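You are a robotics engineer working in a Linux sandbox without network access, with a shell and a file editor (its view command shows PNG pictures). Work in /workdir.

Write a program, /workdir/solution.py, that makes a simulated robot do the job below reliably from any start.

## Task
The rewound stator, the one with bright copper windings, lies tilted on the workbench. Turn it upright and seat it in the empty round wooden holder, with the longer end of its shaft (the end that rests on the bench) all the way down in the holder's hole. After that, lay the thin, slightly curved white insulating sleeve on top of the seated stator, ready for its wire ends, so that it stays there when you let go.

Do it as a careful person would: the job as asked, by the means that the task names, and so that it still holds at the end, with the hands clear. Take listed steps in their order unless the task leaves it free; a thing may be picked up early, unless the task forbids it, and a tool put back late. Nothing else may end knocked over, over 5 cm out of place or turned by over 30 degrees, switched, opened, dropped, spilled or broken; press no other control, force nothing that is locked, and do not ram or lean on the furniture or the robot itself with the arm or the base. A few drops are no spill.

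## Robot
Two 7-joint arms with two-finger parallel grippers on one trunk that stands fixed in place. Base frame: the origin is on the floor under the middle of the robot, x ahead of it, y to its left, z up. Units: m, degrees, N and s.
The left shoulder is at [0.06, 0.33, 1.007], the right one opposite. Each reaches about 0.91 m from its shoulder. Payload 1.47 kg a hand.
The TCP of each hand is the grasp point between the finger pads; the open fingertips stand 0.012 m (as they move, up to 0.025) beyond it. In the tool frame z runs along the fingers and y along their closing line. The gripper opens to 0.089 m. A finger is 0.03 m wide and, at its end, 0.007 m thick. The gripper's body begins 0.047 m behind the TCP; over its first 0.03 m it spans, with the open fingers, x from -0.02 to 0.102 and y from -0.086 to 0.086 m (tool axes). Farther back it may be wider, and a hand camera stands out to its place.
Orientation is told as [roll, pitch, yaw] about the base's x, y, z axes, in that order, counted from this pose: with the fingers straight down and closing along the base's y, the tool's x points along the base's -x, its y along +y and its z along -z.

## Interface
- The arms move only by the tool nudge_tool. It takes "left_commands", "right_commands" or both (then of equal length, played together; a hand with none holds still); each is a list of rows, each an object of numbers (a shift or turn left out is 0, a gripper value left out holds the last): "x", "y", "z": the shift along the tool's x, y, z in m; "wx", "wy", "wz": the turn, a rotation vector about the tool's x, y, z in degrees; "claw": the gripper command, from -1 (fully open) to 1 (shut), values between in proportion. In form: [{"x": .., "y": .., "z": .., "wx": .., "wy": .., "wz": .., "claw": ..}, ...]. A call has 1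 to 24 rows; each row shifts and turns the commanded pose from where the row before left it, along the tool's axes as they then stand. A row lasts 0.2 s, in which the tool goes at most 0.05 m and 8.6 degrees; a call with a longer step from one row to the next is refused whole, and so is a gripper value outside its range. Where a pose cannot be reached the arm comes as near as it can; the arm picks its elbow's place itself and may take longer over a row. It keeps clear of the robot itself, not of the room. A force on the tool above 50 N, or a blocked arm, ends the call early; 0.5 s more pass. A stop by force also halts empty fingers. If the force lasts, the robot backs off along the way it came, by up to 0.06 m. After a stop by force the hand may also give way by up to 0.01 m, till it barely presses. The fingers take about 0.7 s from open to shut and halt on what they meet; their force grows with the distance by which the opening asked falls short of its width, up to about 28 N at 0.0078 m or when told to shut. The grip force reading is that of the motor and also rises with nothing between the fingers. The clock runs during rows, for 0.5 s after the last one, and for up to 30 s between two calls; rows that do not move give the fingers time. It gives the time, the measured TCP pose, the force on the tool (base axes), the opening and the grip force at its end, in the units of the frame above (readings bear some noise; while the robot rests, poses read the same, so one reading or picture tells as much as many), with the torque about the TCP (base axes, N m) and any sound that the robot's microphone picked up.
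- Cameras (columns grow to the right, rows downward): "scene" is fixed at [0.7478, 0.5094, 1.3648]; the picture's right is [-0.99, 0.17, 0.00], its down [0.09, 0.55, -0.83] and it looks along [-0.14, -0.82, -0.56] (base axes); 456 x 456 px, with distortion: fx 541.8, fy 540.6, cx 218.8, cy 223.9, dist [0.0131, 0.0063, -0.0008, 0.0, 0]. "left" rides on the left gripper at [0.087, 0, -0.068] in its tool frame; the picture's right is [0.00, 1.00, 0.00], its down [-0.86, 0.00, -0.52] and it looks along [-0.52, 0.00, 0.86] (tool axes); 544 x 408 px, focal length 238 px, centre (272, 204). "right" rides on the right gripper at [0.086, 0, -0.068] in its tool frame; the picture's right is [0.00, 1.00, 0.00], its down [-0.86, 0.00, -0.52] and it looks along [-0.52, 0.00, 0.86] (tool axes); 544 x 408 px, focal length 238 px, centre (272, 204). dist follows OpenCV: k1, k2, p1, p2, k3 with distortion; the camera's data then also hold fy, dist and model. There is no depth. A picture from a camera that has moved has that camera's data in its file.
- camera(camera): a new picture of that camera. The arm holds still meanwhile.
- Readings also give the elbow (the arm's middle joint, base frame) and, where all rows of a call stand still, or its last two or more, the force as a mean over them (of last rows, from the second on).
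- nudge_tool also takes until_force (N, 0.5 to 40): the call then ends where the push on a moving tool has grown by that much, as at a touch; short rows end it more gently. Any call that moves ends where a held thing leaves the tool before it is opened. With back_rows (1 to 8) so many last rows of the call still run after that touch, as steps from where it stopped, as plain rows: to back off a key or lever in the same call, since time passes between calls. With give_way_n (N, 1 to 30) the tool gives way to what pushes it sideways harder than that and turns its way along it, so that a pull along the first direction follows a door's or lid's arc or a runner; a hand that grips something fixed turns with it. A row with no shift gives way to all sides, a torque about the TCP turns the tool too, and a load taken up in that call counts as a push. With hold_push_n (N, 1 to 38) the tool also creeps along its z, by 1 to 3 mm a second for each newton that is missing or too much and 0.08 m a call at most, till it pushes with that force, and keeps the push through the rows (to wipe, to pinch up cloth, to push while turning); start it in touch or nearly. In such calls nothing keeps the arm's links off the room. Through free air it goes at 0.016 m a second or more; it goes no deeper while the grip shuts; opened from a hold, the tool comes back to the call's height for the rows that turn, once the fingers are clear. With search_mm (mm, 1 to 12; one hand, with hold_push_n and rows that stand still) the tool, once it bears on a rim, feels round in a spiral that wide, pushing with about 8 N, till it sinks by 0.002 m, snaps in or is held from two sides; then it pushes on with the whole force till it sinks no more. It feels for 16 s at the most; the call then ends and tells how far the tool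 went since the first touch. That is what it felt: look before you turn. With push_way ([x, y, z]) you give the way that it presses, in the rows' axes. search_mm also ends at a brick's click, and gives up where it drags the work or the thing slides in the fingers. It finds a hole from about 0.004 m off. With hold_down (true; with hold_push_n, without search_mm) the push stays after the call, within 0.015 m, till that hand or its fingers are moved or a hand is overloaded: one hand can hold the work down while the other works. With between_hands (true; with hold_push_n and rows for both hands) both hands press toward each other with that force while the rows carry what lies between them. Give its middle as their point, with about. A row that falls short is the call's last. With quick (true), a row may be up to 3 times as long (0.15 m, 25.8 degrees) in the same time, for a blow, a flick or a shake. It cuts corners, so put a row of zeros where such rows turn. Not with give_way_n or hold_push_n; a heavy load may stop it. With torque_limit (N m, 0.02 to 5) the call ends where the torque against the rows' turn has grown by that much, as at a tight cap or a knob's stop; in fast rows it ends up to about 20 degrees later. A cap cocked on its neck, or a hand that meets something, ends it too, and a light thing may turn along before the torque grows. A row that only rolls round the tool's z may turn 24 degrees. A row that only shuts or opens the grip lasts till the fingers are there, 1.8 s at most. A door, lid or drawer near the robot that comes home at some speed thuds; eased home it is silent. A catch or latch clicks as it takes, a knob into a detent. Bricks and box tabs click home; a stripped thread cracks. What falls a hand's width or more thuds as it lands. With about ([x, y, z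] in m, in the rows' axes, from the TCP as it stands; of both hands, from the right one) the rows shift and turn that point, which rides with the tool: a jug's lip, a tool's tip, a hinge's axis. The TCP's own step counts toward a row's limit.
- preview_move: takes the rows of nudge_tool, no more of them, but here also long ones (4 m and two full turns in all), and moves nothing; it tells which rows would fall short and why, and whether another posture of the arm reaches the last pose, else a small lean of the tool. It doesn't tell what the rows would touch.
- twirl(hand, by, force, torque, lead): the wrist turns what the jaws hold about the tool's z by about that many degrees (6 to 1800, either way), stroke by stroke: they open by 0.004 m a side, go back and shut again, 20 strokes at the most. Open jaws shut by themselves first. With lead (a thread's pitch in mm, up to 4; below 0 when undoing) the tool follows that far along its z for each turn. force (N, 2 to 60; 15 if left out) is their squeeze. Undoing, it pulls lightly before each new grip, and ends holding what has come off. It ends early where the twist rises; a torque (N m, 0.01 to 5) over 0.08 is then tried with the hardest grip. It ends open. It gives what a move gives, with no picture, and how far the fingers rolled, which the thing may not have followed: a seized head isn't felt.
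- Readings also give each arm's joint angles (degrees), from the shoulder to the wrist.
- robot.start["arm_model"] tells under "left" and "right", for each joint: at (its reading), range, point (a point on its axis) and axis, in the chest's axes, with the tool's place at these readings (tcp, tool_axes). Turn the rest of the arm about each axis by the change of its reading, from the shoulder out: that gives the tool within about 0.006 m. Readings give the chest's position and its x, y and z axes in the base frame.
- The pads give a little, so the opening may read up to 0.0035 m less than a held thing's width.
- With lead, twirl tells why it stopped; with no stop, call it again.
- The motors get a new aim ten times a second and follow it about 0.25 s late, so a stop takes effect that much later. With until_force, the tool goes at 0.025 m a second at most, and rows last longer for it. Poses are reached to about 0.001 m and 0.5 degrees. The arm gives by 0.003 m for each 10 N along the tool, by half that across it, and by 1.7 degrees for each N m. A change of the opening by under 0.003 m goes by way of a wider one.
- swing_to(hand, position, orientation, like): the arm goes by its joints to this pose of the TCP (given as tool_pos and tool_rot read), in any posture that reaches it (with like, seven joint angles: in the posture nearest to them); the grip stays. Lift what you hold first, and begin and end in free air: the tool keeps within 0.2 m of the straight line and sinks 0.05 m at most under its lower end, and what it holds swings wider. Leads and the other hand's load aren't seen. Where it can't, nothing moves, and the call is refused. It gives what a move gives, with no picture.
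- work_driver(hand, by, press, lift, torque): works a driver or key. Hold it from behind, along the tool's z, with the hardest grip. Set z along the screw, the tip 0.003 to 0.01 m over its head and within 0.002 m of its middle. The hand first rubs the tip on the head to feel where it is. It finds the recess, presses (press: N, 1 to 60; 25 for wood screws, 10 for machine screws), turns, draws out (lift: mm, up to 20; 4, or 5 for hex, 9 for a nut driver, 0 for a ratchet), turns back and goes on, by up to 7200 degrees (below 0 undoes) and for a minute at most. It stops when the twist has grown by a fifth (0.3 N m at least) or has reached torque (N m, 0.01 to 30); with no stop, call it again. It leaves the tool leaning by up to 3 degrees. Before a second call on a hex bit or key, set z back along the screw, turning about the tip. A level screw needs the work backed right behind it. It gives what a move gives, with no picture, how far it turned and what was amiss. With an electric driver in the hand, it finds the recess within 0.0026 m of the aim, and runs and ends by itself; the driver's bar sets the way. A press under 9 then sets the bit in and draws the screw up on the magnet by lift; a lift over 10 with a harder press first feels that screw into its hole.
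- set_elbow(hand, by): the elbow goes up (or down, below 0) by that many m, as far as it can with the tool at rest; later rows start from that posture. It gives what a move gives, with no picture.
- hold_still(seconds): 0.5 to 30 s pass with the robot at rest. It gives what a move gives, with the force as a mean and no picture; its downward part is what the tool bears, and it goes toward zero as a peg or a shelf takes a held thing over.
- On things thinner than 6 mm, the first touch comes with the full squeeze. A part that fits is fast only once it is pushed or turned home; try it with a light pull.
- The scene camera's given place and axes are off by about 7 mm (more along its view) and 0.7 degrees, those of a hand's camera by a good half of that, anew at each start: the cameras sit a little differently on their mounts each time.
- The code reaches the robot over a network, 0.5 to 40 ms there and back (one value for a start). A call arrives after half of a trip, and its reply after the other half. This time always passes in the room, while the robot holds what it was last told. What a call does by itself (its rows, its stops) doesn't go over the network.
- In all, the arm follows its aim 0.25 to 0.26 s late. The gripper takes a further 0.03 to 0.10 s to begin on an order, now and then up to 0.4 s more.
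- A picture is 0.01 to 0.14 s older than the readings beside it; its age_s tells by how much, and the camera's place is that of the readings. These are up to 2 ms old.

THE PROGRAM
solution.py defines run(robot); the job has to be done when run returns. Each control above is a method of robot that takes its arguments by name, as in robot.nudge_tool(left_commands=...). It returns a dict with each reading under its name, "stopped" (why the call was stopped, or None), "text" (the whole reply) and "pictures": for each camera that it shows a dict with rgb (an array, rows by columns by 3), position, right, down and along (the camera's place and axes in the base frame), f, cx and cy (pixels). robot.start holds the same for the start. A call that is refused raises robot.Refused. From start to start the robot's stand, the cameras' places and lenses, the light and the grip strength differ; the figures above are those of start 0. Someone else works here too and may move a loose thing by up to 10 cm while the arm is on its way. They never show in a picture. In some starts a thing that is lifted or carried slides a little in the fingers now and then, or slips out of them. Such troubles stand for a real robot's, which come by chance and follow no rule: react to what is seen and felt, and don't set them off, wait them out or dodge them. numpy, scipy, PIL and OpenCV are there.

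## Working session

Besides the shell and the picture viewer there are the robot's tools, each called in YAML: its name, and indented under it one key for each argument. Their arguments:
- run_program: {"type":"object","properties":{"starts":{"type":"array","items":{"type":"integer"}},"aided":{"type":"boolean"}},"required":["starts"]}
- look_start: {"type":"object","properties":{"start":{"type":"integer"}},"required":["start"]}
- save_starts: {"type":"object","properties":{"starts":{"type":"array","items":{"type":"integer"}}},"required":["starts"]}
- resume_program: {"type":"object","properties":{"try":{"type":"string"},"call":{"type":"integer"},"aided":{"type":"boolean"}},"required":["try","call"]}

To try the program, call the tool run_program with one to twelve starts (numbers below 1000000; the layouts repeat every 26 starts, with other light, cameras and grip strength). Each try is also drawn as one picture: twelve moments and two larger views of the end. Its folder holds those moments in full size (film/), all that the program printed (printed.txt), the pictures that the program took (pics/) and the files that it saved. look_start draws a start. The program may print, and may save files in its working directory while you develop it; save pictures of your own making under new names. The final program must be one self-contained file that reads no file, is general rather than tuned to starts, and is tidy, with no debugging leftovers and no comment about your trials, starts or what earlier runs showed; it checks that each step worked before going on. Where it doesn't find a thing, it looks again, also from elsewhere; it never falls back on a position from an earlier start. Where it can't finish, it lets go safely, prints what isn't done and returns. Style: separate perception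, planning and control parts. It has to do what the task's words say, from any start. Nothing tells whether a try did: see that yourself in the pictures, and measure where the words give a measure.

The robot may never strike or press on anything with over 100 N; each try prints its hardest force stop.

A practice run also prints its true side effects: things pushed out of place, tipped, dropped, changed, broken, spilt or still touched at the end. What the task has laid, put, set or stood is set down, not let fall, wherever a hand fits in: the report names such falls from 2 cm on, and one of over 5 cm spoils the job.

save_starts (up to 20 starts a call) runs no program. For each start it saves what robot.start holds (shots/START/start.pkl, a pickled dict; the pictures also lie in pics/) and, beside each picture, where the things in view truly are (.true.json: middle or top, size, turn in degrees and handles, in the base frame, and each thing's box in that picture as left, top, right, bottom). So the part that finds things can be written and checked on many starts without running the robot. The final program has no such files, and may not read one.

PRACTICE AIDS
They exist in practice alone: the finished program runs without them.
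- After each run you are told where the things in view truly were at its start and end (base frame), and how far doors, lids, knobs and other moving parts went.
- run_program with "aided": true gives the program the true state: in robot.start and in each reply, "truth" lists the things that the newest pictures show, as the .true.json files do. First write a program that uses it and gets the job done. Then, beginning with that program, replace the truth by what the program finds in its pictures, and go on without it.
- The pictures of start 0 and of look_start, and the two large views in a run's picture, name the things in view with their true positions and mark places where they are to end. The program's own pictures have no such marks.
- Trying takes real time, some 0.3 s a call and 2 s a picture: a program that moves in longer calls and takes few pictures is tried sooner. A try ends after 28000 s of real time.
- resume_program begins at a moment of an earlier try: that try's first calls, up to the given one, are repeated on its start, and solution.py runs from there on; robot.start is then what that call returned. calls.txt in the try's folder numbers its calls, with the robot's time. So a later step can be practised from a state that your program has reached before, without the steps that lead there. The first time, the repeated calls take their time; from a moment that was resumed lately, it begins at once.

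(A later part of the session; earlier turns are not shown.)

```bash
cd /workdir; cat src/e_job.py
```

```text
# ======================================================================================
# The job
# ======================================================================================

ATTEMPTS = 12
USUAL_BENCH = 0.75  # only to aim the first pictures; the true height is measured

# Rounds of wide views, each further round from elsewhere:
# (hand, x and y aimed at, the tool's heading, lean and spin, distance).
SURVEYS = [[("left", 0.72, 0.12, -15, 35, 0, 0.45), ("left", 0.72, 0.02, -25, 45, -50, 0.42),
            ("right", 0.72, -0.25, 5, 31, 0, 0.47), ("right", 0.72, -0.15, 15, 35, 50, 0.42),
            ("right", 0.72, -0.18, 10, 58, 0, 0.42)],
           [("left", 0.72, 0.25, 0, 40, 0, 0.45), ("right", 0.72, -0.42, -15, 40, 0, 0.45),
            ("right", 0.85, -0.15, 20, 45, 0, 0.45), ("right", 0.70, -0.05, 30, 40, -40, 0.42)]]
CLOSE_SHOTS = [(60, 0.27), (33, 0.22)]  # (the tool's lean, distance): slanting, and from above
LOW_SHOT = (82, 0.30)  # this one sees under the stator's core
PARKING = {"left": Pose(np.array([0.52, 0.36, 1.10]), leaning(0, 35)),
           "right": Pose(np.array([0.52, -0.36, 1.10]), leaning(0, 35))}

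CARRYING_GAP = 0.018  # how high the shaft's tip passes over the holder
# Where to try next, across and along the closing line, when the tip lands on the hole's rim.
PECKS = 0.001 * np.array([(0, 0), (0, 1.2), (0, -1.2), (0, 0), (1.3, 0), (-1.3, 0), (0, 2.4), (0, -2.4),
                          (1.5, 1.5), (-1.5, -1.5), (1.5, -1.5), (-1.5, 1.5), (0, 3.6), (0, -3.6)])


class Scene:
    """Takes pictures from where they are needed and keeps the cameras calibrated."""

    def __init__(self, arms):
        self.arms, self.level = arms, USUAL_BENCH
        self.solid = np.zeros((0, 3))  # points that the hands keep clear of while they look
        self.album = self.wide = self.survey(SURVEYS[0])
        self.level = bench_level(calibrate(self.album))

    @property
    def free_height(self):
        """A height at which the TCP passes over everything on the bench."""
        return self.level + 0.19

    def view_from(self, arm, pose):
        arm.travel(kept_clear(arm.model, pose, self.solid), self.free_height)
        if arm.opening < FULL_OPENING - 0.003:
            arm.grip(FULL_OPENING)
        arm.settle()
        return arm.look()

    def views_from(self, arm, poses):
        """The views from those of the poses that can be reached."""
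        views = []
        for pose in poses:
            try:
                views.append(self.view_from(arm, pose))
            except Trouble:
                continue
        return views

    def park(self, hand):
        if not self.arms[hand].is_at(PARKING[hand], 0.02):
            self.arms[hand].travel(PARKING[hand], self.free_height)

    def survey(self, shots):
        views = []
        for hand, other in (("left", "right"), ("right", "left")):
            self.park(other)
            poses = [viewpoint(np.array([x, y, self.level]), leaning(*way), distance)
                     for who, x, y, *way, distance in shots if who == hand]
            views += self.views_from(self.arms[hand], poses)
        if not views:
            raise Trouble("no place to look from can be reached")
        return views

    def close_views(self, target, shots=CLOSE_SHOTS):
        self.park("left")
        arm = self.arms["right"]
        heading = arm.model.outward(target)
        poses = [viewpoint(target, leaning(heading, lean), distance) for lean, distance in shots]
        views = self.views_from(arm, poses)
        if len(self.album) < 10:
            self.album = self.album + views
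            calibrate(self.album)
        return views

    def side_view(self, foot, right_poses=()):
        """The left hand's view of the holder's place, along the right hand's closing line."""
        self.park("right")
        arm, heading = self.arms["left"], working_heading(self.arms["right"].model, foot) + 90
        target = np.r_[foot[:2], self.level + BOSS.high]
        return self.view_from(arm, plan_lookout(arm.model, target, heading, right_poses))

    def locate(self, name, find, place_of, hint, shots=CLOSE_SHOTS):
        """Find a thing in close views: by a hint, by the last wide views, or by new ones."""
        def rough_finds():
            yield hint
            yield find(self.wide, self.level)
            for survey in SURVEYS:
                self.wide = self.survey(survey)
                yield find(self.wide, self.level)

        for rough in filter(None, rough_finds()):
            for _ in range(2):
                views = self.close_views(place_of(rough), shots)
                found = views and find(views, self.level)
                if not found:
                    break
                if norm(place_of(found) - place_of(rough)) < 0.04:
                    return found
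                rough = found
        raise Trouble(f"the {name} is nowhere to be seen")


class Watch:
    """The left hand's camera, standing beside the holder while the stator is put in."""

    def __init__(self, scene):
        self.scene, self.arm = scene, scene.arms["left"]
        self.holder = self.offset = None  # offset: what is left between the two cameras' calibrations

    def take_post(self, right_poses):
        view = self.scene.side_view(self.holder.foot, right_poses)
        if self.offset is None:
            seen = refit_holder(self.holder, [view])
            if DEBUG: note('offset', seen and self.holder.foot - seen.foot)
            if not seen or norm(seen.foot - self.holder.foot) > 0.010:
                raise Trouble("the holder is not where it was")
            self.offset = self.holder.foot - seen.foot

    def look(self):
        """A new view; the holder's place is renewed if it has moved."""
        view = self.arm.look()
        view.place = view.place + self.offset
        holder = refit_holder(self.holder, [view]) or find_holder([view], self.holder.foot[2])
        if holder and norm(holder.foot - self.holder.foot) > 0.001:
            self.holder = holder
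        if DEBUG: note('watch', self.holder.foot, holder and holder.foot - self.holder.foot)
        return view, holder is not None


class ShaftStep:
    """A step that holds the stator by its shaft."""

    def __init__(self, scene, stator, plan):
        self.scene, self.arm, self.stator, self.plan = scene, scene.arms["right"], stator, plan
        self.hold = None

    @property
    def holding(self):
        return self.arm.opening > SHAFT.radius

    def check_grip(self):
        if not self.holding:
            raise Trouble("the stator slipped out of the fingers")

    def take(self):
        """Close in on the shaft, look once more in case it was moved, and grip it."""
        approach, grasp = self.plan.poses[:2]
        if not still_there(self.stator, self.scene.view_from(self.arm, approach)):
            raise Trouble("the stator is not where it was")
        try:
            self.close_on_shaft(grasp)
        except Trouble:
            self.arm.move(approach, step=0.015)
            raise
        self.hold = hold_of(self.arm.pose, self.stator)

    def close_on_shaft(self, grasp):
        """Shut the fingers, and again nearer to the end if they caught the thicker collar."""
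        for extra in (0.0, 0.003, 0.006):
            self.arm.grip(APPROACH_OPENING)
            self.arm.reach(Pose(grasp.place + extra * self.plan.end, grasp.axes), step=0.005, until_force=8)
            self.arm.grip(0.0)
            if abs(self.arm.opening - 2 * SHAFT.radius) < 0.0016:
                return
        self.arm.grip(APPROACH_OPENING)
        raise Trouble("the fingers did not close on the shaft")


class TippingStep(ShaftStep):
    """One attempt to tip a stator that has rolled over back onto its long end."""

    def __init__(self, scene, stator, holder):
        super().__init__(scene, stator, plan_tipping(scene.arms["right"].model, stator, holder))

    def run(self):
        self.take()
        self.arm.move(*self.plan.poses[2:], step=0.006, until_force=25)
        self.arm.grip(APPROACH_OPENING)
        self.arm.move(backed_off(self.arm.pose), step=0.015)


class SeatingStep(ShaftStep):
    """One attempt to take the loose stator, stand it up and seat it."""

    def __init__(self, scene, stator, watch, home, blocked_ways):
        model = scene.arms["right"].model
        super().__init__(scene, stator, plan_seating(model, stator, watch.holder, home, blocked_ways))
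        self.watch, self.heading = watch, working_heading(model, watch.holder.foot)

    def run(self):
        self.watch.take_post(self.plan.poses)
        self.take()
        try:
            self.bring_over_hole()
            self.insert()
        except Trouble:
            self.put_back()
            raise
        finally:
            self.let_go()

    @property
    def stance(self):
        return held_stance(self.arm.pose, self.hold)

    def height_over(self, level):
        return self.stance.foot[2] - self.watch.holder.foot[2] - level

    def carry(self, *path, **options):
        """Move the held stator through (stance, tool axes) steps; returns whether it met something."""
        stopped = self.arm.move(*(tool_for(self.hold, *step) for step in path), **{"step": 0.012, **options})
        self.check_grip()
        if stopped and "until_force" not in options:
            raise Blocked("the stator met something on its way")
        return bool(stopped)

    def upright_at(self, foot):
        return Stance(foot, UP), self.plan.path[-1][1]

    def over_hole(self, height, offset=(0, 0)):
        closing = direction(self.heading + 90)
        aside = offset[0] * np.cross(closing, UP) + offset[1] * closing
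        return self.upright_at(mouth_of(self.watch.holder) + height * UP + aside)

    def check_hold(self, lowest_seen=0.0):
        """See how the stator sits in the fingers now; returns whether the holder is in view too."""
        self.arm.settle()
        self.check_grip()
        view, holder_seen = self.watch.look()
        stance = find_held(self.stance, self.arm.pose, view, lowest_seen)
        if stance:
            self.hold = hold_of(self.arm.pose, stance)
        if DEBUG: note('hold', self.hold.foot, self.hold.axis, 'tip', self.stance.foot - self.watch.holder.foot, 'axis', self.stance.axis)
        return stance is not None and holder_seen

    def bring_over_hole(self):
        """Stand the stator up, see how it is held, and carry it up and across."""
        (stand, _), axes = self.plan.path[-1]
        axis = carrying_axis(stand, self.watch.holder)
        self.carry(*self.plan.path[1:-3], (Stance(stand, axis), axes))
        self.check_hold()
        over = mouth_of(self.watch.holder) + CARRYING_GAP * UP
        self.carry(*((Stance(foot, axis), axes) for foot in (np.r_[stand[:2], over[2]], over)))

    def aim(self, offset):
        """Bring the tip to just above the hole, upright, correcting by what the watch sees."""
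        for _ in range(6):
            if not self.check_hold():
                raise Trouble("the stator and the holder cannot be made out from the side")
            hover = self.over_hole(0.006, offset)
            miss = hover[0].foot - self.stance.foot
            if norm(miss[:2]) < 0.0008 and abs(miss[2]) < 0.004 and angle_between(self.stance.axis, UP) < 1.5:
                return
            if norm(miss[:2]) > 0.008 or miss[2] > 0.004:
                high = self.over_hole(0.014, offset)
                self.carry(self.upright_at(np.r_[self.stance.foot[:2], high[0].foot[2]]), high)
            self.carry(hover, step=0.008)

    def lower(self, depth, step, force):
        """Lower the stator straight down until it meets something; returns whether it did."""
        touched = self.arm.feel_down(depth, step, force)
        self.check_grip()
        return touched

    def insert(self):
        """Feel the tip into the hole and lower it till it stands on the bottom."""
        for offset in PECKS:
            self.aim(offset)
            if not self.lower(self.height_over(BOSS.high) + 0.008, 0.0015, 4):
                break
            if DEBUG: note('peck failed', offset, self.height_over(BOSS.high))
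            self.arm.move(raised(self.arm.pose, 0.006), step=0.004)
        else:
            raise Trouble("the shaft does not find the hole")
        for force in (6, 12, 18):
            touched = self.lower(max(0.0, self.height_over(HOLE.low)) + 0.008, 0.003, force)
            if touched and self.height_over(HOLE.low) > 0.004:
                self.check_hold(BOSS.high)
            if DEBUG: note('bottom', touched, self.height_over(HOLE.low))
            if touched and self.height_over(HOLE.low) < 0.005:
                return
        raise Trouble("the shaft sticks in the hole")

    def put_back(self):
        """Lay a stator that is still held back on the bench, the way it came."""
        if not self.holding:
            return
        stand = self.plan.path[-1][0].foot
        if apart(self.stance.foot, stand) > 0.02:
            height = mouth_of(self.watch.holder)[2] + CARRYING_GAP
            self.carry(*(self.upright_at(np.r_[foot[:2], height]) for foot in (self.stance.foot, stand)))
        done = np.argmin([angle_between(stance.axis, self.stance.axis) for stance, _ in self.plan.path])
        self.carry(*self.plan.path[done::-1], until_force=15)

    def let_go(self):
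        self.arm.grip(APPROACH_OPENING)
        self.arm.move(raised(self.arm.pose, 0.045), step=0.015)


class SleeveStep:
    """One attempt to pinch the sleeve and lay it on the seated stator."""

    def __init__(self, scene, sleeve, stator, wires):
        self.scene, self.arm = scene, scene.arms["right"]
        self.sleeve, self.stator, self.wires = sleeve, stator, wires
        self.pinch = None

    def run(self):
        self.close_in()
        self.take()
        try:
            self.lay()
        except Trouble:
            self.put_back()
            raise
        finally:
            self.let_go()

    @property
    def holding(self):
        """The pads give so much that the sleeve may read as a fraction of its width."""
        return self.arm.opening > 0.0003

    def close_in(self):
        """Bring the hand over the sleeve, following it if it has been moved."""
        for _ in range(3):
            self.pinch = plan_pick(self.arm.model, self.sleeve, self.stator)
            view = self.scene.view_from(self.arm, raised(self.pinch.pose, 0.03))
            seen = find_sleeve_near([view], self.sleeve.middle, 0.12, self.sleeve.slope)
            if not seen:
                break
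            shift = seen.middle - self.sleeve.middle
            if DEBUG: note('sleeve', self.sleeve.middle, 'seen', shift, 'pitch', self.pinch.pitch, 'over', float(self.pinch.overhang), 'open', self.pinch.opening, 'bank', np.degrees(np.arcsin(self.pinch.pose.axes[2, 1])))
            if abs(shift @ direction(seen.heading + 90)) < 0.003 and norm(shift) < 0.008:
                return
            self.sleeve = seen
        raise Trouble("the sleeve is not where it was")

    def touch_down(self, pose):
        """Lower the hand to about this pose until it meets something; returns whether it did."""
        self.arm.reach(raised(pose, 0.014), 0.0015, step=0.005, until_force=6)
        return self.arm.feel_down(0.022, 0.0015, 3)

    def take(self):
        """Narrow the fingers and feel for the bench again before shutting, so that both tips are low."""
        self.arm.grip(self.pinch.opening)
        self.touch_down(self.pinch.pose)
        self.arm.grip(NARROW_OPENING)
        self.arm.feel_down(0.005, 0.001, 3)
        self.arm.grip(0.0)
        if DEBUG: note('pinch', self.arm.pose.place - self.pinch.pose.place, self.arm.opening)
        if not self.holding or self.arm.opening > NARROW_OPENING:
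            self.let_go()
            raise Trouble("the fingers did not close on the sleeve")

    def carry_over(self, pose):
        """Carry the sleeve straight up and across, so that it stays above the bench."""
        for way in (self.arm.pose, pose):
            stopped = self.arm.move(carrying_pose(self.arm.model, way, self.stator), step=0.015)
            if not self.holding:
                raise Trouble("the sleeve slipped out of the fingers")
            if stopped:
                raise Trouble("the sleeve met something on its way")

    def lay(self):
        """Bring the sleeve over the stator, following that if it has been moved, and set it down."""
        for _ in range(3):
            place = plan_laying(self.arm.model, self.pinch, self.stator, self.wires)
            if DEBUG: note('lay at', heading_of(place.place + FINGERTIP * place.axes[:, 2] - self.stator.foot), np.degrees(np.arcsin(place.axes[2, :2])).round().tolist(), (self.wires[::20] * 1000).round().astype(int).tolist())
            self.carry_over(place)
            seen = find_upright([self.arm.look()], self.scene.level)
            if DEBUG: note('before laying', seen and seen.foot - self.stator.foot)
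            if not seen or norm(seen.foot - self.stator.foot) < 0.006:
                break
            self.stator = seen
        touched = self.touch_down(place)
        if DEBUG: note('laid', self.arm.pose.place - place.place, self.arm.opening)
        if not touched:
            raise Trouble("the top of the stator is not where it was")

    def put_back(self):
        """Lay a sleeve that is still held back where it was taken."""
        if self.holding:
            self.carry_over(self.pinch.pose)
            self.touch_down(self.pinch.pose)

    def let_go(self):
        self.arm.grip(RELEASE_OPENING)
        self.arm.move(raised(self.arm.pose, 0.04), step=0.008)


class Job:
    """The two steps of the job, each of which can be tried again until its result is seen."""

    def __init__(self, robot):
        self.arms = {hand: Arm(robot, hand) for hand in ("left", "right")}
        self.stator = self.home = self.sleeve = self.seated = self.top_views = None
        self.blocked_ways = []

    @cached_property
    def scene(self):
        return Scene(self.arms)

    @cached_property
    def watch(self):
        return Watch(self.scene)

    def locate_stator(self):
        self.stator = self.scene.locate("stator", find_stator, core_of, self.stator, [LOW_SHOT] + CLOSE_SHOTS)
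        if self.home is None:
            self.home = core_of(self.stator)
        if DEBUG: note('stator', self.stator.foot + 0.061 * self.stator.axis, heading_of(self.stator.axis), tilt_of(self.stator), versus_truth(self.arms['right'].robot, self.stator))

    def locate_holder(self):
        """Find the holder anew, unless the stator covers the place where it was last seen."""
        last = self.watch.holder
        if last is None or apart(core_of(self.stator), last.foot) > CORE.radius + BASE.radius:
            self.watch.holder = self.scene.locate("empty holder", find_holder, mouth_of, last)
            if DEBUG: note('holder', self.watch.holder.foot, 'level', self.scene.level)
            self.scene.level, self.watch.offset = self.watch.holder.foot[2], None

    def locate_sleeve(self):
        self.sleeve = self.scene.locate("sleeve", find_sleeve,
                                        lambda sleeve: aim_beside(sleeve.middle, self.seated), self.sleeve)

    def stator_stands_at(self, seat):
        """Look from above: does the stator stand upright at about this place?"""
        self.top_views = self.scene.close_views(seat.foot + WINDINGS.high * UP)
        if not self.top_views:
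            raise Trouble("the holder cannot be looked at from above")
        found = find_upright(self.top_views, self.scene.level)
        if DEBUG: note('stands', found and found.foot - seat.foot)
        self.seated = found or self.seated
        return found is not None

    def stator_is_seated(self):
        """Look from above and from the side: does the stator stand in the holder, all the way down?"""
        if not self.watch.holder or not self.stator_stands_at(seat_of(self.watch.holder)):
            return False
        view = self.scene.side_view(self.seated.foot)
        return holder_shows_under(self.seated, view) and gap_under(self.seated, view) < 0.006

    def tip_back(self):
        """Tip a stator back that has rolled over; one on its rim may also be taken as it is."""
        try:
            TippingStep(self.scene, self.stator, self.watch.holder).run()
        except Trouble:
            if tilt_of(self.stator) > ON_RIM + 12:
                raise
        self.locate_stator()

    def seat_stator(self):
        if self.stator_is_seated():
            return
        self.locate_stator()
        self.locate_holder()
        if tilt_of(self.stator) > ON_RIM - 12:
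            self.tip_back()
        step = SeatingStep(self.scene, self.stator, self.watch, self.home, self.blocked_ways)
        try:
            step.run()
        except Blocked:
            self.blocked_ways.append(step.plan.poses[0].axes[:, 2])
            raise
        if not self.stator_is_seated():
            raise Trouble("the stator is not seen all the way down in the holder")

    def sleeve_is_laid(self):
        """Look at the stator from above: does the sleeve lie on it?"""
        if not self.stator_stands_at(self.seated):
            raise Trouble("the stator is no longer seen in the holder")
        top = self.seated.foot + (WINDINGS.high + SLEEVE_RADIUS) * UP
        sleeve = find_sleeve_near(self.top_views, top, CORE.radius)
        if DEBUG: note('sleeve on top', sleeve and sleeve.middle - top)
        return sleeve is not None and norm(sleeve.middle - top) < WINDINGS.radius

    def lay_sleeve(self):
        if self.sleeve and self.sleeve_is_laid():
            return
        self.scene.solid = STATOR.surface(self.seated)
        wires = wire_evidence(self.top_views[-1], self.seated)
        self.locate_sleeve()
        SleeveStep(self.scene, self.sleeve, self.seated, wires).run()
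        if not self.sleeve_is_laid():
            raise Trouble("the sleeve is not seen on top of the stator")

    def clear_hands(self):
        for hand, arm in self.arms.items():
            try:
                arm.travel(PARKING[hand], PARKING[hand].place[2] - 0.12)
            except Trouble as trouble:
                print(f"The {hand} hand is not parked: {trouble}.")


def succeeds(step):
    """Run a step until it works, a few times at the most."""
    for _ in range(ATTEMPTS):
        try:
            step()
            return True
        except Trouble as trouble:
            print(f"Trouble: {trouble}.")
    return False


def run(robot):
    job = Job(robot)
    if not succeeds(job.seat_stator):
        print("Not done: the stator is not seated, and the sleeve is not laid on it.")
    elif not succeeds(job.lay_sleeve):
        print("Not done: the sleeve is not lying on the seated stator.")
    else:
        print("Done: the stator is seated and the sleeve lies on top of it.")
    job.clear_hands()
```

```bash
cd /workdir; cat src/a_geometry.py src/d_control.py; cat dev/x_drop.py; cat dev/debug_tail.py
```

```text
"""Stand the rewound stator in its wooden holder, then lay the white sleeve on it.

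The right hand does the work while the left hand's camera watches from the side.
Parts: geometry, perception, planning, control, and the job that ties them together.
Units are metres, degrees and newtons; places are in the robot's base frame.
"""
from collections import namedtuple
from functools import cached_property
from itertools import combinations, product

import cv2
import numpy as np
from scipy.integrate import cumulative_trapezoid
from scipy.optimize import least_squares
from scipy.spatial.transform import Rotation


class Trouble(Exception):
    """A step that could not be done."""


class Blocked(Trouble):
    """A move that ran into something."""


# ======================================================================================
# Geometry: frames and the shapes of the parts
# ======================================================================================

X, Y, UP = np.eye(3)
Pose = namedtuple("Pose", "place axes")  # a tool: its TCP, and its axes as columns
Stance = namedtuple("Stance", "foot axis")  # a turned part: its lower end and its axis
Drum = namedtuple("Drum", "radius low high")  # a solid cylinder on a part's axis


def norm(v):
    return np.linalg.norm(v, axis=-1)


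def unit(v):
    return np.asarray(v, float) / norm(v)[..., None]


def apart(a, b):
    """The level distance between places."""
    return norm((a - b)[..., :2])


def turn(axis, degrees):
    return Rotation.from_rotvec(unit(axis) * degrees, degrees=True).as_matrix()


def turn_vector(matrix):
    return Rotation.from_matrix(matrix).as_rotvec(degrees=True)


def angle_between(a, b):
    return np.degrees(np.arctan2(norm(np.cross(a, b)), np.dot(a, b)))


def turn_onto(a, b):
    """The shortest rotation that takes direction a to direction b."""
    return turn(np.cross(a, b) + 1e-12 * Y, angle_between(a, b))


def heading_of(v):
    return np.degrees(np.arctan2(v[1], v[0]))


def direction(heading, tilt=90.0):
    """The unit vector with this compass heading and this tilt from straight up."""
    h, t = np.broadcast_arrays(np.radians(heading), np.radians(tilt))
    return np.stack([np.cos(h) * np.sin(t), np.sin(h) * np.sin(t), np.cos(t)], -1)


def wrap(degrees):
    return (degrees + 180.0) % 360.0 - 180.0


def frame(z, towards_x):
    """Axes with this z, and with x as near to the given direction as it can be."""
    y = unit(np.cross(z, towards_x))
    return np.stack([np.cross(y, z), y, np.broadcast_to(z, y.shape)], -1)


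def rings(radii, heights, count=20):
    """Points on circles about the z axis."""
    around = direction((np.arange(count) + 0.5) * 360.0 / count)
    return np.concatenate([r * around + h * UP for r, h in product(radii, heights)])


class TurnedPart:
    """A part that is round about its axis.

    drums: its solid pieces; sharp: those with crisp outlines; rims: further crisp
    circles (radius, height); patches: (material, points) on its surface.
    """

    def __init__(self, drums, sharp, rims, patches):
        self.drums, self.sharp, self.patches = drums, sharp, patches
        self.rims = rims + [(d.radius, h) for d in sharp for h in (d.low, d.high)]

    def hides(self, points, eye):
        """Whether the part stands between these points and the eye (both in its frame)."""
        ray, slack = eye - points, 0.0003
        a = np.sum(ray[..., :2] ** 2, -1) + 1e-12
        b = np.sum(ray[..., :2] * points[..., :2], -1)
        c = np.sum(points[..., :2] ** 2, -1)
        hidden = False
        for radius, low, high in self.drums:
            half = np.sqrt(np.maximum(b * b - a * (c - (radius - slack) ** 2), 0))
            ends = [(h - points[..., 2]) / (ray[..., 2] + 1e-12) for h in (low + slack, high - slack)]
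            enter = np.maximum(np.maximum((-b - half) / a, np.minimum(*ends)), 0)
            hidden = hidden | (enter < np.minimum((-b + half) / a, np.maximum(*ends)))
        return hidden

    def outline(self, eye, spacing):
        """Points and tangents of the crisp edges seen from an eye in the part's x-z plane."""
        points, tangents = [], []
        for radius, height in self.rims:
            ring = rings([radius], [height], 2 * int(np.pi * min(radius, 0.03) / spacing + 4))
            points.append(ring)
            tangents.append(np.cross(UP, ring) / radius)
        for (radius, low, high), side in product(self.sharp, (-1, 1)):
            grazing = side * np.degrees(np.arccos(radius / max(eye[0], 1.01 * radius)))
            heights = np.arange(low + spacing, high - spacing / 2, spacing)
            points.append(radius * direction(grazing) + heights[:, None] * UP)
            tangents.append(np.tile(UP, (len(heights), 1)))
        points, tangents = np.concatenate(points), np.concatenate(tangents)
        seen = ~self.hides(points, eye)
        return points[seen], tangents[seen]

    def surface(self, stance):
        """Points all over the part's drums, in the base frame."""
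        points = [rings(np.linspace(r, 0, int(r / 0.008) + 1, endpoint=False),
                        np.linspace(low, high, int((high - low) / 0.006) + 2), int(r * 600) + 8)
                  for r, low, high in self.drums]
        return stance.foot + np.concatenate(points) @ turn_onto(UP, stance.axis).T


SHAFT = Drum(0.006, 0.0, 0.122)  # heights count from the tip of the shaft's longer end
COLLAR = Drum(0.0075, 0.048, 0.098)
CORE = Drum(0.050, 0.065, 0.081)
WINDINGS = Drum(0.044, 0.060, 0.086)
CORE_MIDDLE = (CORE.low + CORE.high) / 2
GRIP_HEIGHT = (COLLAR.high + SHAFT.high) / 2  # the fingers hold the shaft above its collar
ON_TIP, LYING, ON_RIM, UPSIDE_DOWN = 0.1, 55.9, 90.0, 137.0  # the tilts at which the stator rests
PROPS = (0.0, 0.012, 0.024)  # the heights of low things that it may rest on
STATOR = TurnedPart(
    drums=[SHAFT, COLLAR, CORE, WINDINGS], sharp=[SHAFT, COLLAR, CORE],
    rims=[(0.0475, CORE.low - 0.0015), (0.0475, CORE.high + 0.0015)],
    patches=[("iron", rings([CORE.radius], [0.069, 0.077])),
             ("copper", rings([0.030, 0.040], [WINDINGS.low, WINDINGS.high])),
             ("steel", rings([SHAFT.radius], [0.006, 0.018, 0.030, 0.042, 0.104, 0.116], 6))])

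BASE = Drum(0.055, 0.0, 0.012)
BOSS = Drum(0.022, BASE.high, 0.050)
HOLE = Drum(0.0083, 0.006, BOSS.high)  # its radius at the chamfered mouth
HOLDER = TurnedPart(
    drums=[BASE, BOSS], sharp=[BASE, BOSS], rims=[(HOLE.radius, HOLE.high)],
    patches=[("wood", rings([0.035, 0.050], [BASE.high], 14)),
             ("wood", rings([0.016], [BOSS.high], 10)),
             ("shade", rings([0.003], [HOLE.high], 5)),
             ("not wood", rings([0.064], [BASE.high], 16))])
FILLED_HOLDER = TurnedPart(  # the holder's outline, where the seated stator does not hide it
    drums=HOLDER.drums + [Drum(r, low + HOLE.low, high + HOLE.low) for r, low, high in STATOR.drums],
    sharp=[BASE, BOSS], rims=[], patches=[])

SLEEVE_LENGTH, SLEEVE_BOW, SLEEVE_RADIUS = 0.056, 0.007, 0.002
# slope: how steeply it rises towards its heading; bow: how far its ends lie to the left;
# hook: how much more it bends at its front end
Sleeve = namedtuple("Sleeve", "middle heading slope bow hook", defaults=[0.0])
# The ways in which it rests, as (height, slope): flat on the bench or a prop, or leaning on one.
SLEEVE_RESTS = [(prop, 0.0) for prop in PROPS] + [(0.007, 15.0)]
WIRE_RADIUS, WIRE_HEIGHT = 0.038, 0.092  # the loose wire ends arch over the windings here


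def core_of(stator):
    return stator.foot + CORE_MIDDLE * stator.axis


def stator_at(core, axis):
    return Stance(core - CORE_MIDDLE * axis, axis)


def tilt_of(stance):
    return angle_between(stance.axis, UP)


def core_height(tilt):
    """How high the stator's core is when it touches the bench at this tilt."""
    cosine, sine, _ = direction(tilt)
    return max(d.radius * sine + (CORE_MIDDLE - end) * cosine for d in STATOR.drums for end in (d.low, d.high))


def mouth_of(holder):
    return holder.foot + HOLE.high * UP


def seat_of(holder):
    """The stator's stance when it is all the way down in the holder."""
    return Stance(holder.foot + HOLE.low * UP, UP)


def holder_under(stator):
    return Stance(stator.foot - HOLE.low * UP, UP)


def sleeve_line(sleeve, shares):
    """Points along one sleeve or many (shares of -1 to 1 span it), and its left side."""
    along = direction(sleeve.heading, 90 - sleeve.slope)[..., None, :]
    left = direction(sleeve.heading + 90)[..., None, :]
    bow, hook = (np.asarray(bend)[..., None, None] for bend in (sleeve.bow, sleeve.hook))
    shares = np.asarray(shares)[:, None]
    chord = SLEEVE_LENGTH - 8 / 3 * (bow ** 2 + hook ** 2) / SLEEVE_LENGTH
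    aside = bow * shares ** 2 + hook * (shares ** 3 - shares)
    return sleeve.middle[..., None, :] + shares * chord / 2 * along + aside * left, left


# ======================================================================================
# Control: moving the arms and the fingers
# ======================================================================================

ROWS_PER_CALL = 24


class Arm:
    """One arm, with its gripper and its camera."""

    def __init__(self, robot, hand):
        self.robot, self.hand, self.reply = robot, hand, robot.start
        self.model = Kinematics(robot.start, hand)
        self.camera = Camera(robot.start["pictures"][hand])

    def reading(self, name):
        return np.array(self.reply[f"{self.hand}_{name}"], float)

    @property
    def pose(self):
        axes = Rotation.from_euler("xyz", self.reading("tool_rot"), degrees=True).as_matrix() @ FINGERS_DOWN
        return Pose(self.reading("tool_pos"), axes)

    @property
    def opening(self):
        return float(self.reading("grip_width"))

    def is_at(self, pose, tolerance=0.003):
        here = self.pose
        return norm(pose.place - here.place) < tolerance and norm(turn_vector(pose.axes @ here.axes.T)) < 2

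    def look(self):
        return View(self.robot.camera(camera=self.hand)["pictures"][self.hand], self.camera)

    def play(self, rows, **options):
        """Play the rows; returns why the arm stopped early, or None."""
        for first in range(0, len(rows), ROWS_PER_CALL):
            commands = {f"{self.hand}_commands": rows[first:first + ROWS_PER_CALL]}
            try:
                self.reply = self.robot.nudge_tool(**commands, **options)
            except self.robot.Refused as refusal:
                raise Trouble(f"the {self.hand} arm refuses a move ({refusal})") from refusal
            if self.reply["stopped"]:
                return self.reply["stopped"]
        return None

    def settle(self):
        """Let the arm come to rest, so that a picture agrees with the readings, and renew those."""
        self.play([{}])

    def grip(self, opening):
        self.play([{"claw": float(np.clip(1 - 2 * opening / FULL_OPENING, -1, 1))}])

    def rows_through(self, poses, step):
        rows, last = [], self.pose
        for pose in poses:
            shift, twist = pose.place - last.place, turn_vector(last.axes.T @ pose.axes)
            count = int(max(norm(shift) / step, norm(twist) / 7.0)) + 1
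            for i in range(count):
                axes = last.axes @ Rotation.from_rotvec(twist * i / count, degrees=True).as_matrix()
                values = np.r_[shift @ axes, twist] / count
                rows.append(dict(zip(("x", "y", "z", "wx", "wy", "wz"), values.tolist())))
            last = pose
        return rows

    def move(self, *poses, step=0.03, until_force=None):
        """Go straight through the poses; returns why the arm stopped early, or None."""
        options = {"until_force": until_force} if until_force else {}
        return self.play(self.rows_through(poses, step) + [{}], **options)

    def reach(self, pose, tolerance=0.001, **options):
        """Go straight to a pose through free air, and correct what is left."""
        for _ in range(3):
            if self.move(pose, **options):
                raise Blocked(f"the {self.hand} hand was stopped on its way")
            if self.is_at(pose, tolerance):
                return
        if not self.is_at(pose):
            raise Trouble(f"the {self.hand} hand fell short of its aim")

    def feel_down(self, depth, step, force):
        """Go straight down, by this depth at most; returns whether something was met."""
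        return bool(self.move(raised(self.pose, -depth), step=step, until_force=force))

    def rise_to(self, height):
        """Draw the hand up, and a little towards the shoulder, if it is below this height."""
        here = self.pose
        if here.place[2] < height - 0.005:
            self.move(self.model.drawn_up(here, height))

    def swing(self, pose):
        """Go to a pose by the joints, in an easy posture if there is a way to it."""
        joints = self.model.solve(pose)
        if joints is None:
            raise Trouble(f"a pose is out of the {self.hand} arm's reach")
        angles = Rotation.from_matrix(pose.axes @ FINGERS_DOWN).as_euler("xyz", degrees=True)
        for posture in ({"like": joints.tolist()}, {}):
            try:
                self.reply = self.robot.swing_to(hand=self.hand, position=pose.place.tolist(),
                                                 orientation=angles.tolist(), **posture)
                return
            except self.robot.Refused:
                continue
        raise Trouble(f"the {self.hand} arm finds no way to a pose")

    def travel(self, pose, height):
        """Go to a pose, crossing over at this height at least and feeling the way down from there."""
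        self.rise_to(height)
        self.swing(self.model.drawn_up(pose, height))
        self.reach(pose, 0.003, until_force=10 if pose.place[2] < height else None)

import time as _t
_rng = np.random.default_rng(int(_t.time() * 1000) % 2 ** 31); _drops = [0]
_real = SeatingStep.bring_over_hole
ATTEMPTS = 12
def _dropping(self):
    if _drops[0] >= 2: return _real(self)
    _drops[0] += 1
    (stand, _), axes = self.plan.path[-1]
    axis = carrying_axis(stand, self.watch.holder)
    self.carry(*self.plan.path[1:-3], (Stance(stand, axis), axes)); self.check_hold()
    over = mouth_of(self.watch.holder) + CARRYING_GAP * UP
    poses = [tool_for(self.hold, Stance(foot, axis), axes) for foot in (np.r_[stand[:2], over[2]], over)]
    rows = self.arm.rows_through(poses, 0.012)
    k = int(_rng.integers(3, 9))
    rows = rows[:k + 2]; rows[k]['claw'] = 1 - 2 * 0.0122 / FULL_OPENING
    self.arm.play(rows); self.arm.play([{}] * 3)
    note('DROP at row', k, 'tip', self.stance.foot - self.watch.holder.foot)
    self.arm.grip(0.0); raise Trouble('dropped on purpose')
SeatingStep.bring_over_hole = _dropping
Job.lay_sleeve = lambda self: None


DEBUG = True
import builtins as _b, pickle as _p
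_out = None
def print(*a, **k):
    _b.print(*a, **k, file=_out); _out.flush()
    if a and isinstance(a[0], str) and a[0].startswith(('Trouble', 'Done', 'Not done', 'The ')): _b.print(*a)
def note(*a):
    print(*[(np.round(x * 1000, 1).tolist() if isinstance(x, np.ndarray) and np.abs(x).max() < 2 else round(float(x), 4) if isinstance(x, float) else x) for x in a])
class _Spy:
    def __init__(s, r): s.r = r; s.start = r.start; s.Refused = r.Refused; s.log = []; s.n = 0
    def __getattr__(s, name):
        def f(**k):
            s.n += 1
            try: r = getattr(s.r, name)(**k)
            except s.r.Refused as e:
                print('#', s.n, name, 'REFUSED', str(e)[:200]); raise
            s.log.append((name, k, r)); h = k.get('hand') or k.get('camera') or ('left' if 'left_commands' in k else 'right')
            if name == 'camera': print('#', s.n, 'camera', h, end=' ')
            else:
                extra = [l[:110] for l in r['text'].split('\n') if 'reach' in l or 'heard' in l or 'clear' in l]
                print('#', s.n, r['time_s'], name[:5], h[0], len(k.get(h + '_commands', [])), [round(1000 * x) for x in r[h + '_tool_pos']], [round(x) for x in r[h + '_joint angles']], 'w', r[h + '_grip_width'], 'Fz', r[h + '_contact_force'][2], (r['stopped'] or '')[:70], *extra)
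            return r
        return f
_run = run
def run(robot):
    global _out
    _out = open('out.txt', 'w'); spy = _Spy(robot)
    try: _run(spy)
    finally: _p.dump((robot.start, spy.log), open('log.pkl', 'wb'))
def versus_truth(spy, stator):
    for n, k, r in spy.log[::-1]:
        if n == 'camera':
            for t in r.get('truth') or []:
                if t['name'] == 'rewound stator':
                    return 'TRUE %s yaw %s tilt %s err %s' % (t['centre'], t['yaw'], t.get('tilt'), np.round((stator.foot + .061 * stator.axis - t['centre']) * 1000, 1))
            return ''
```

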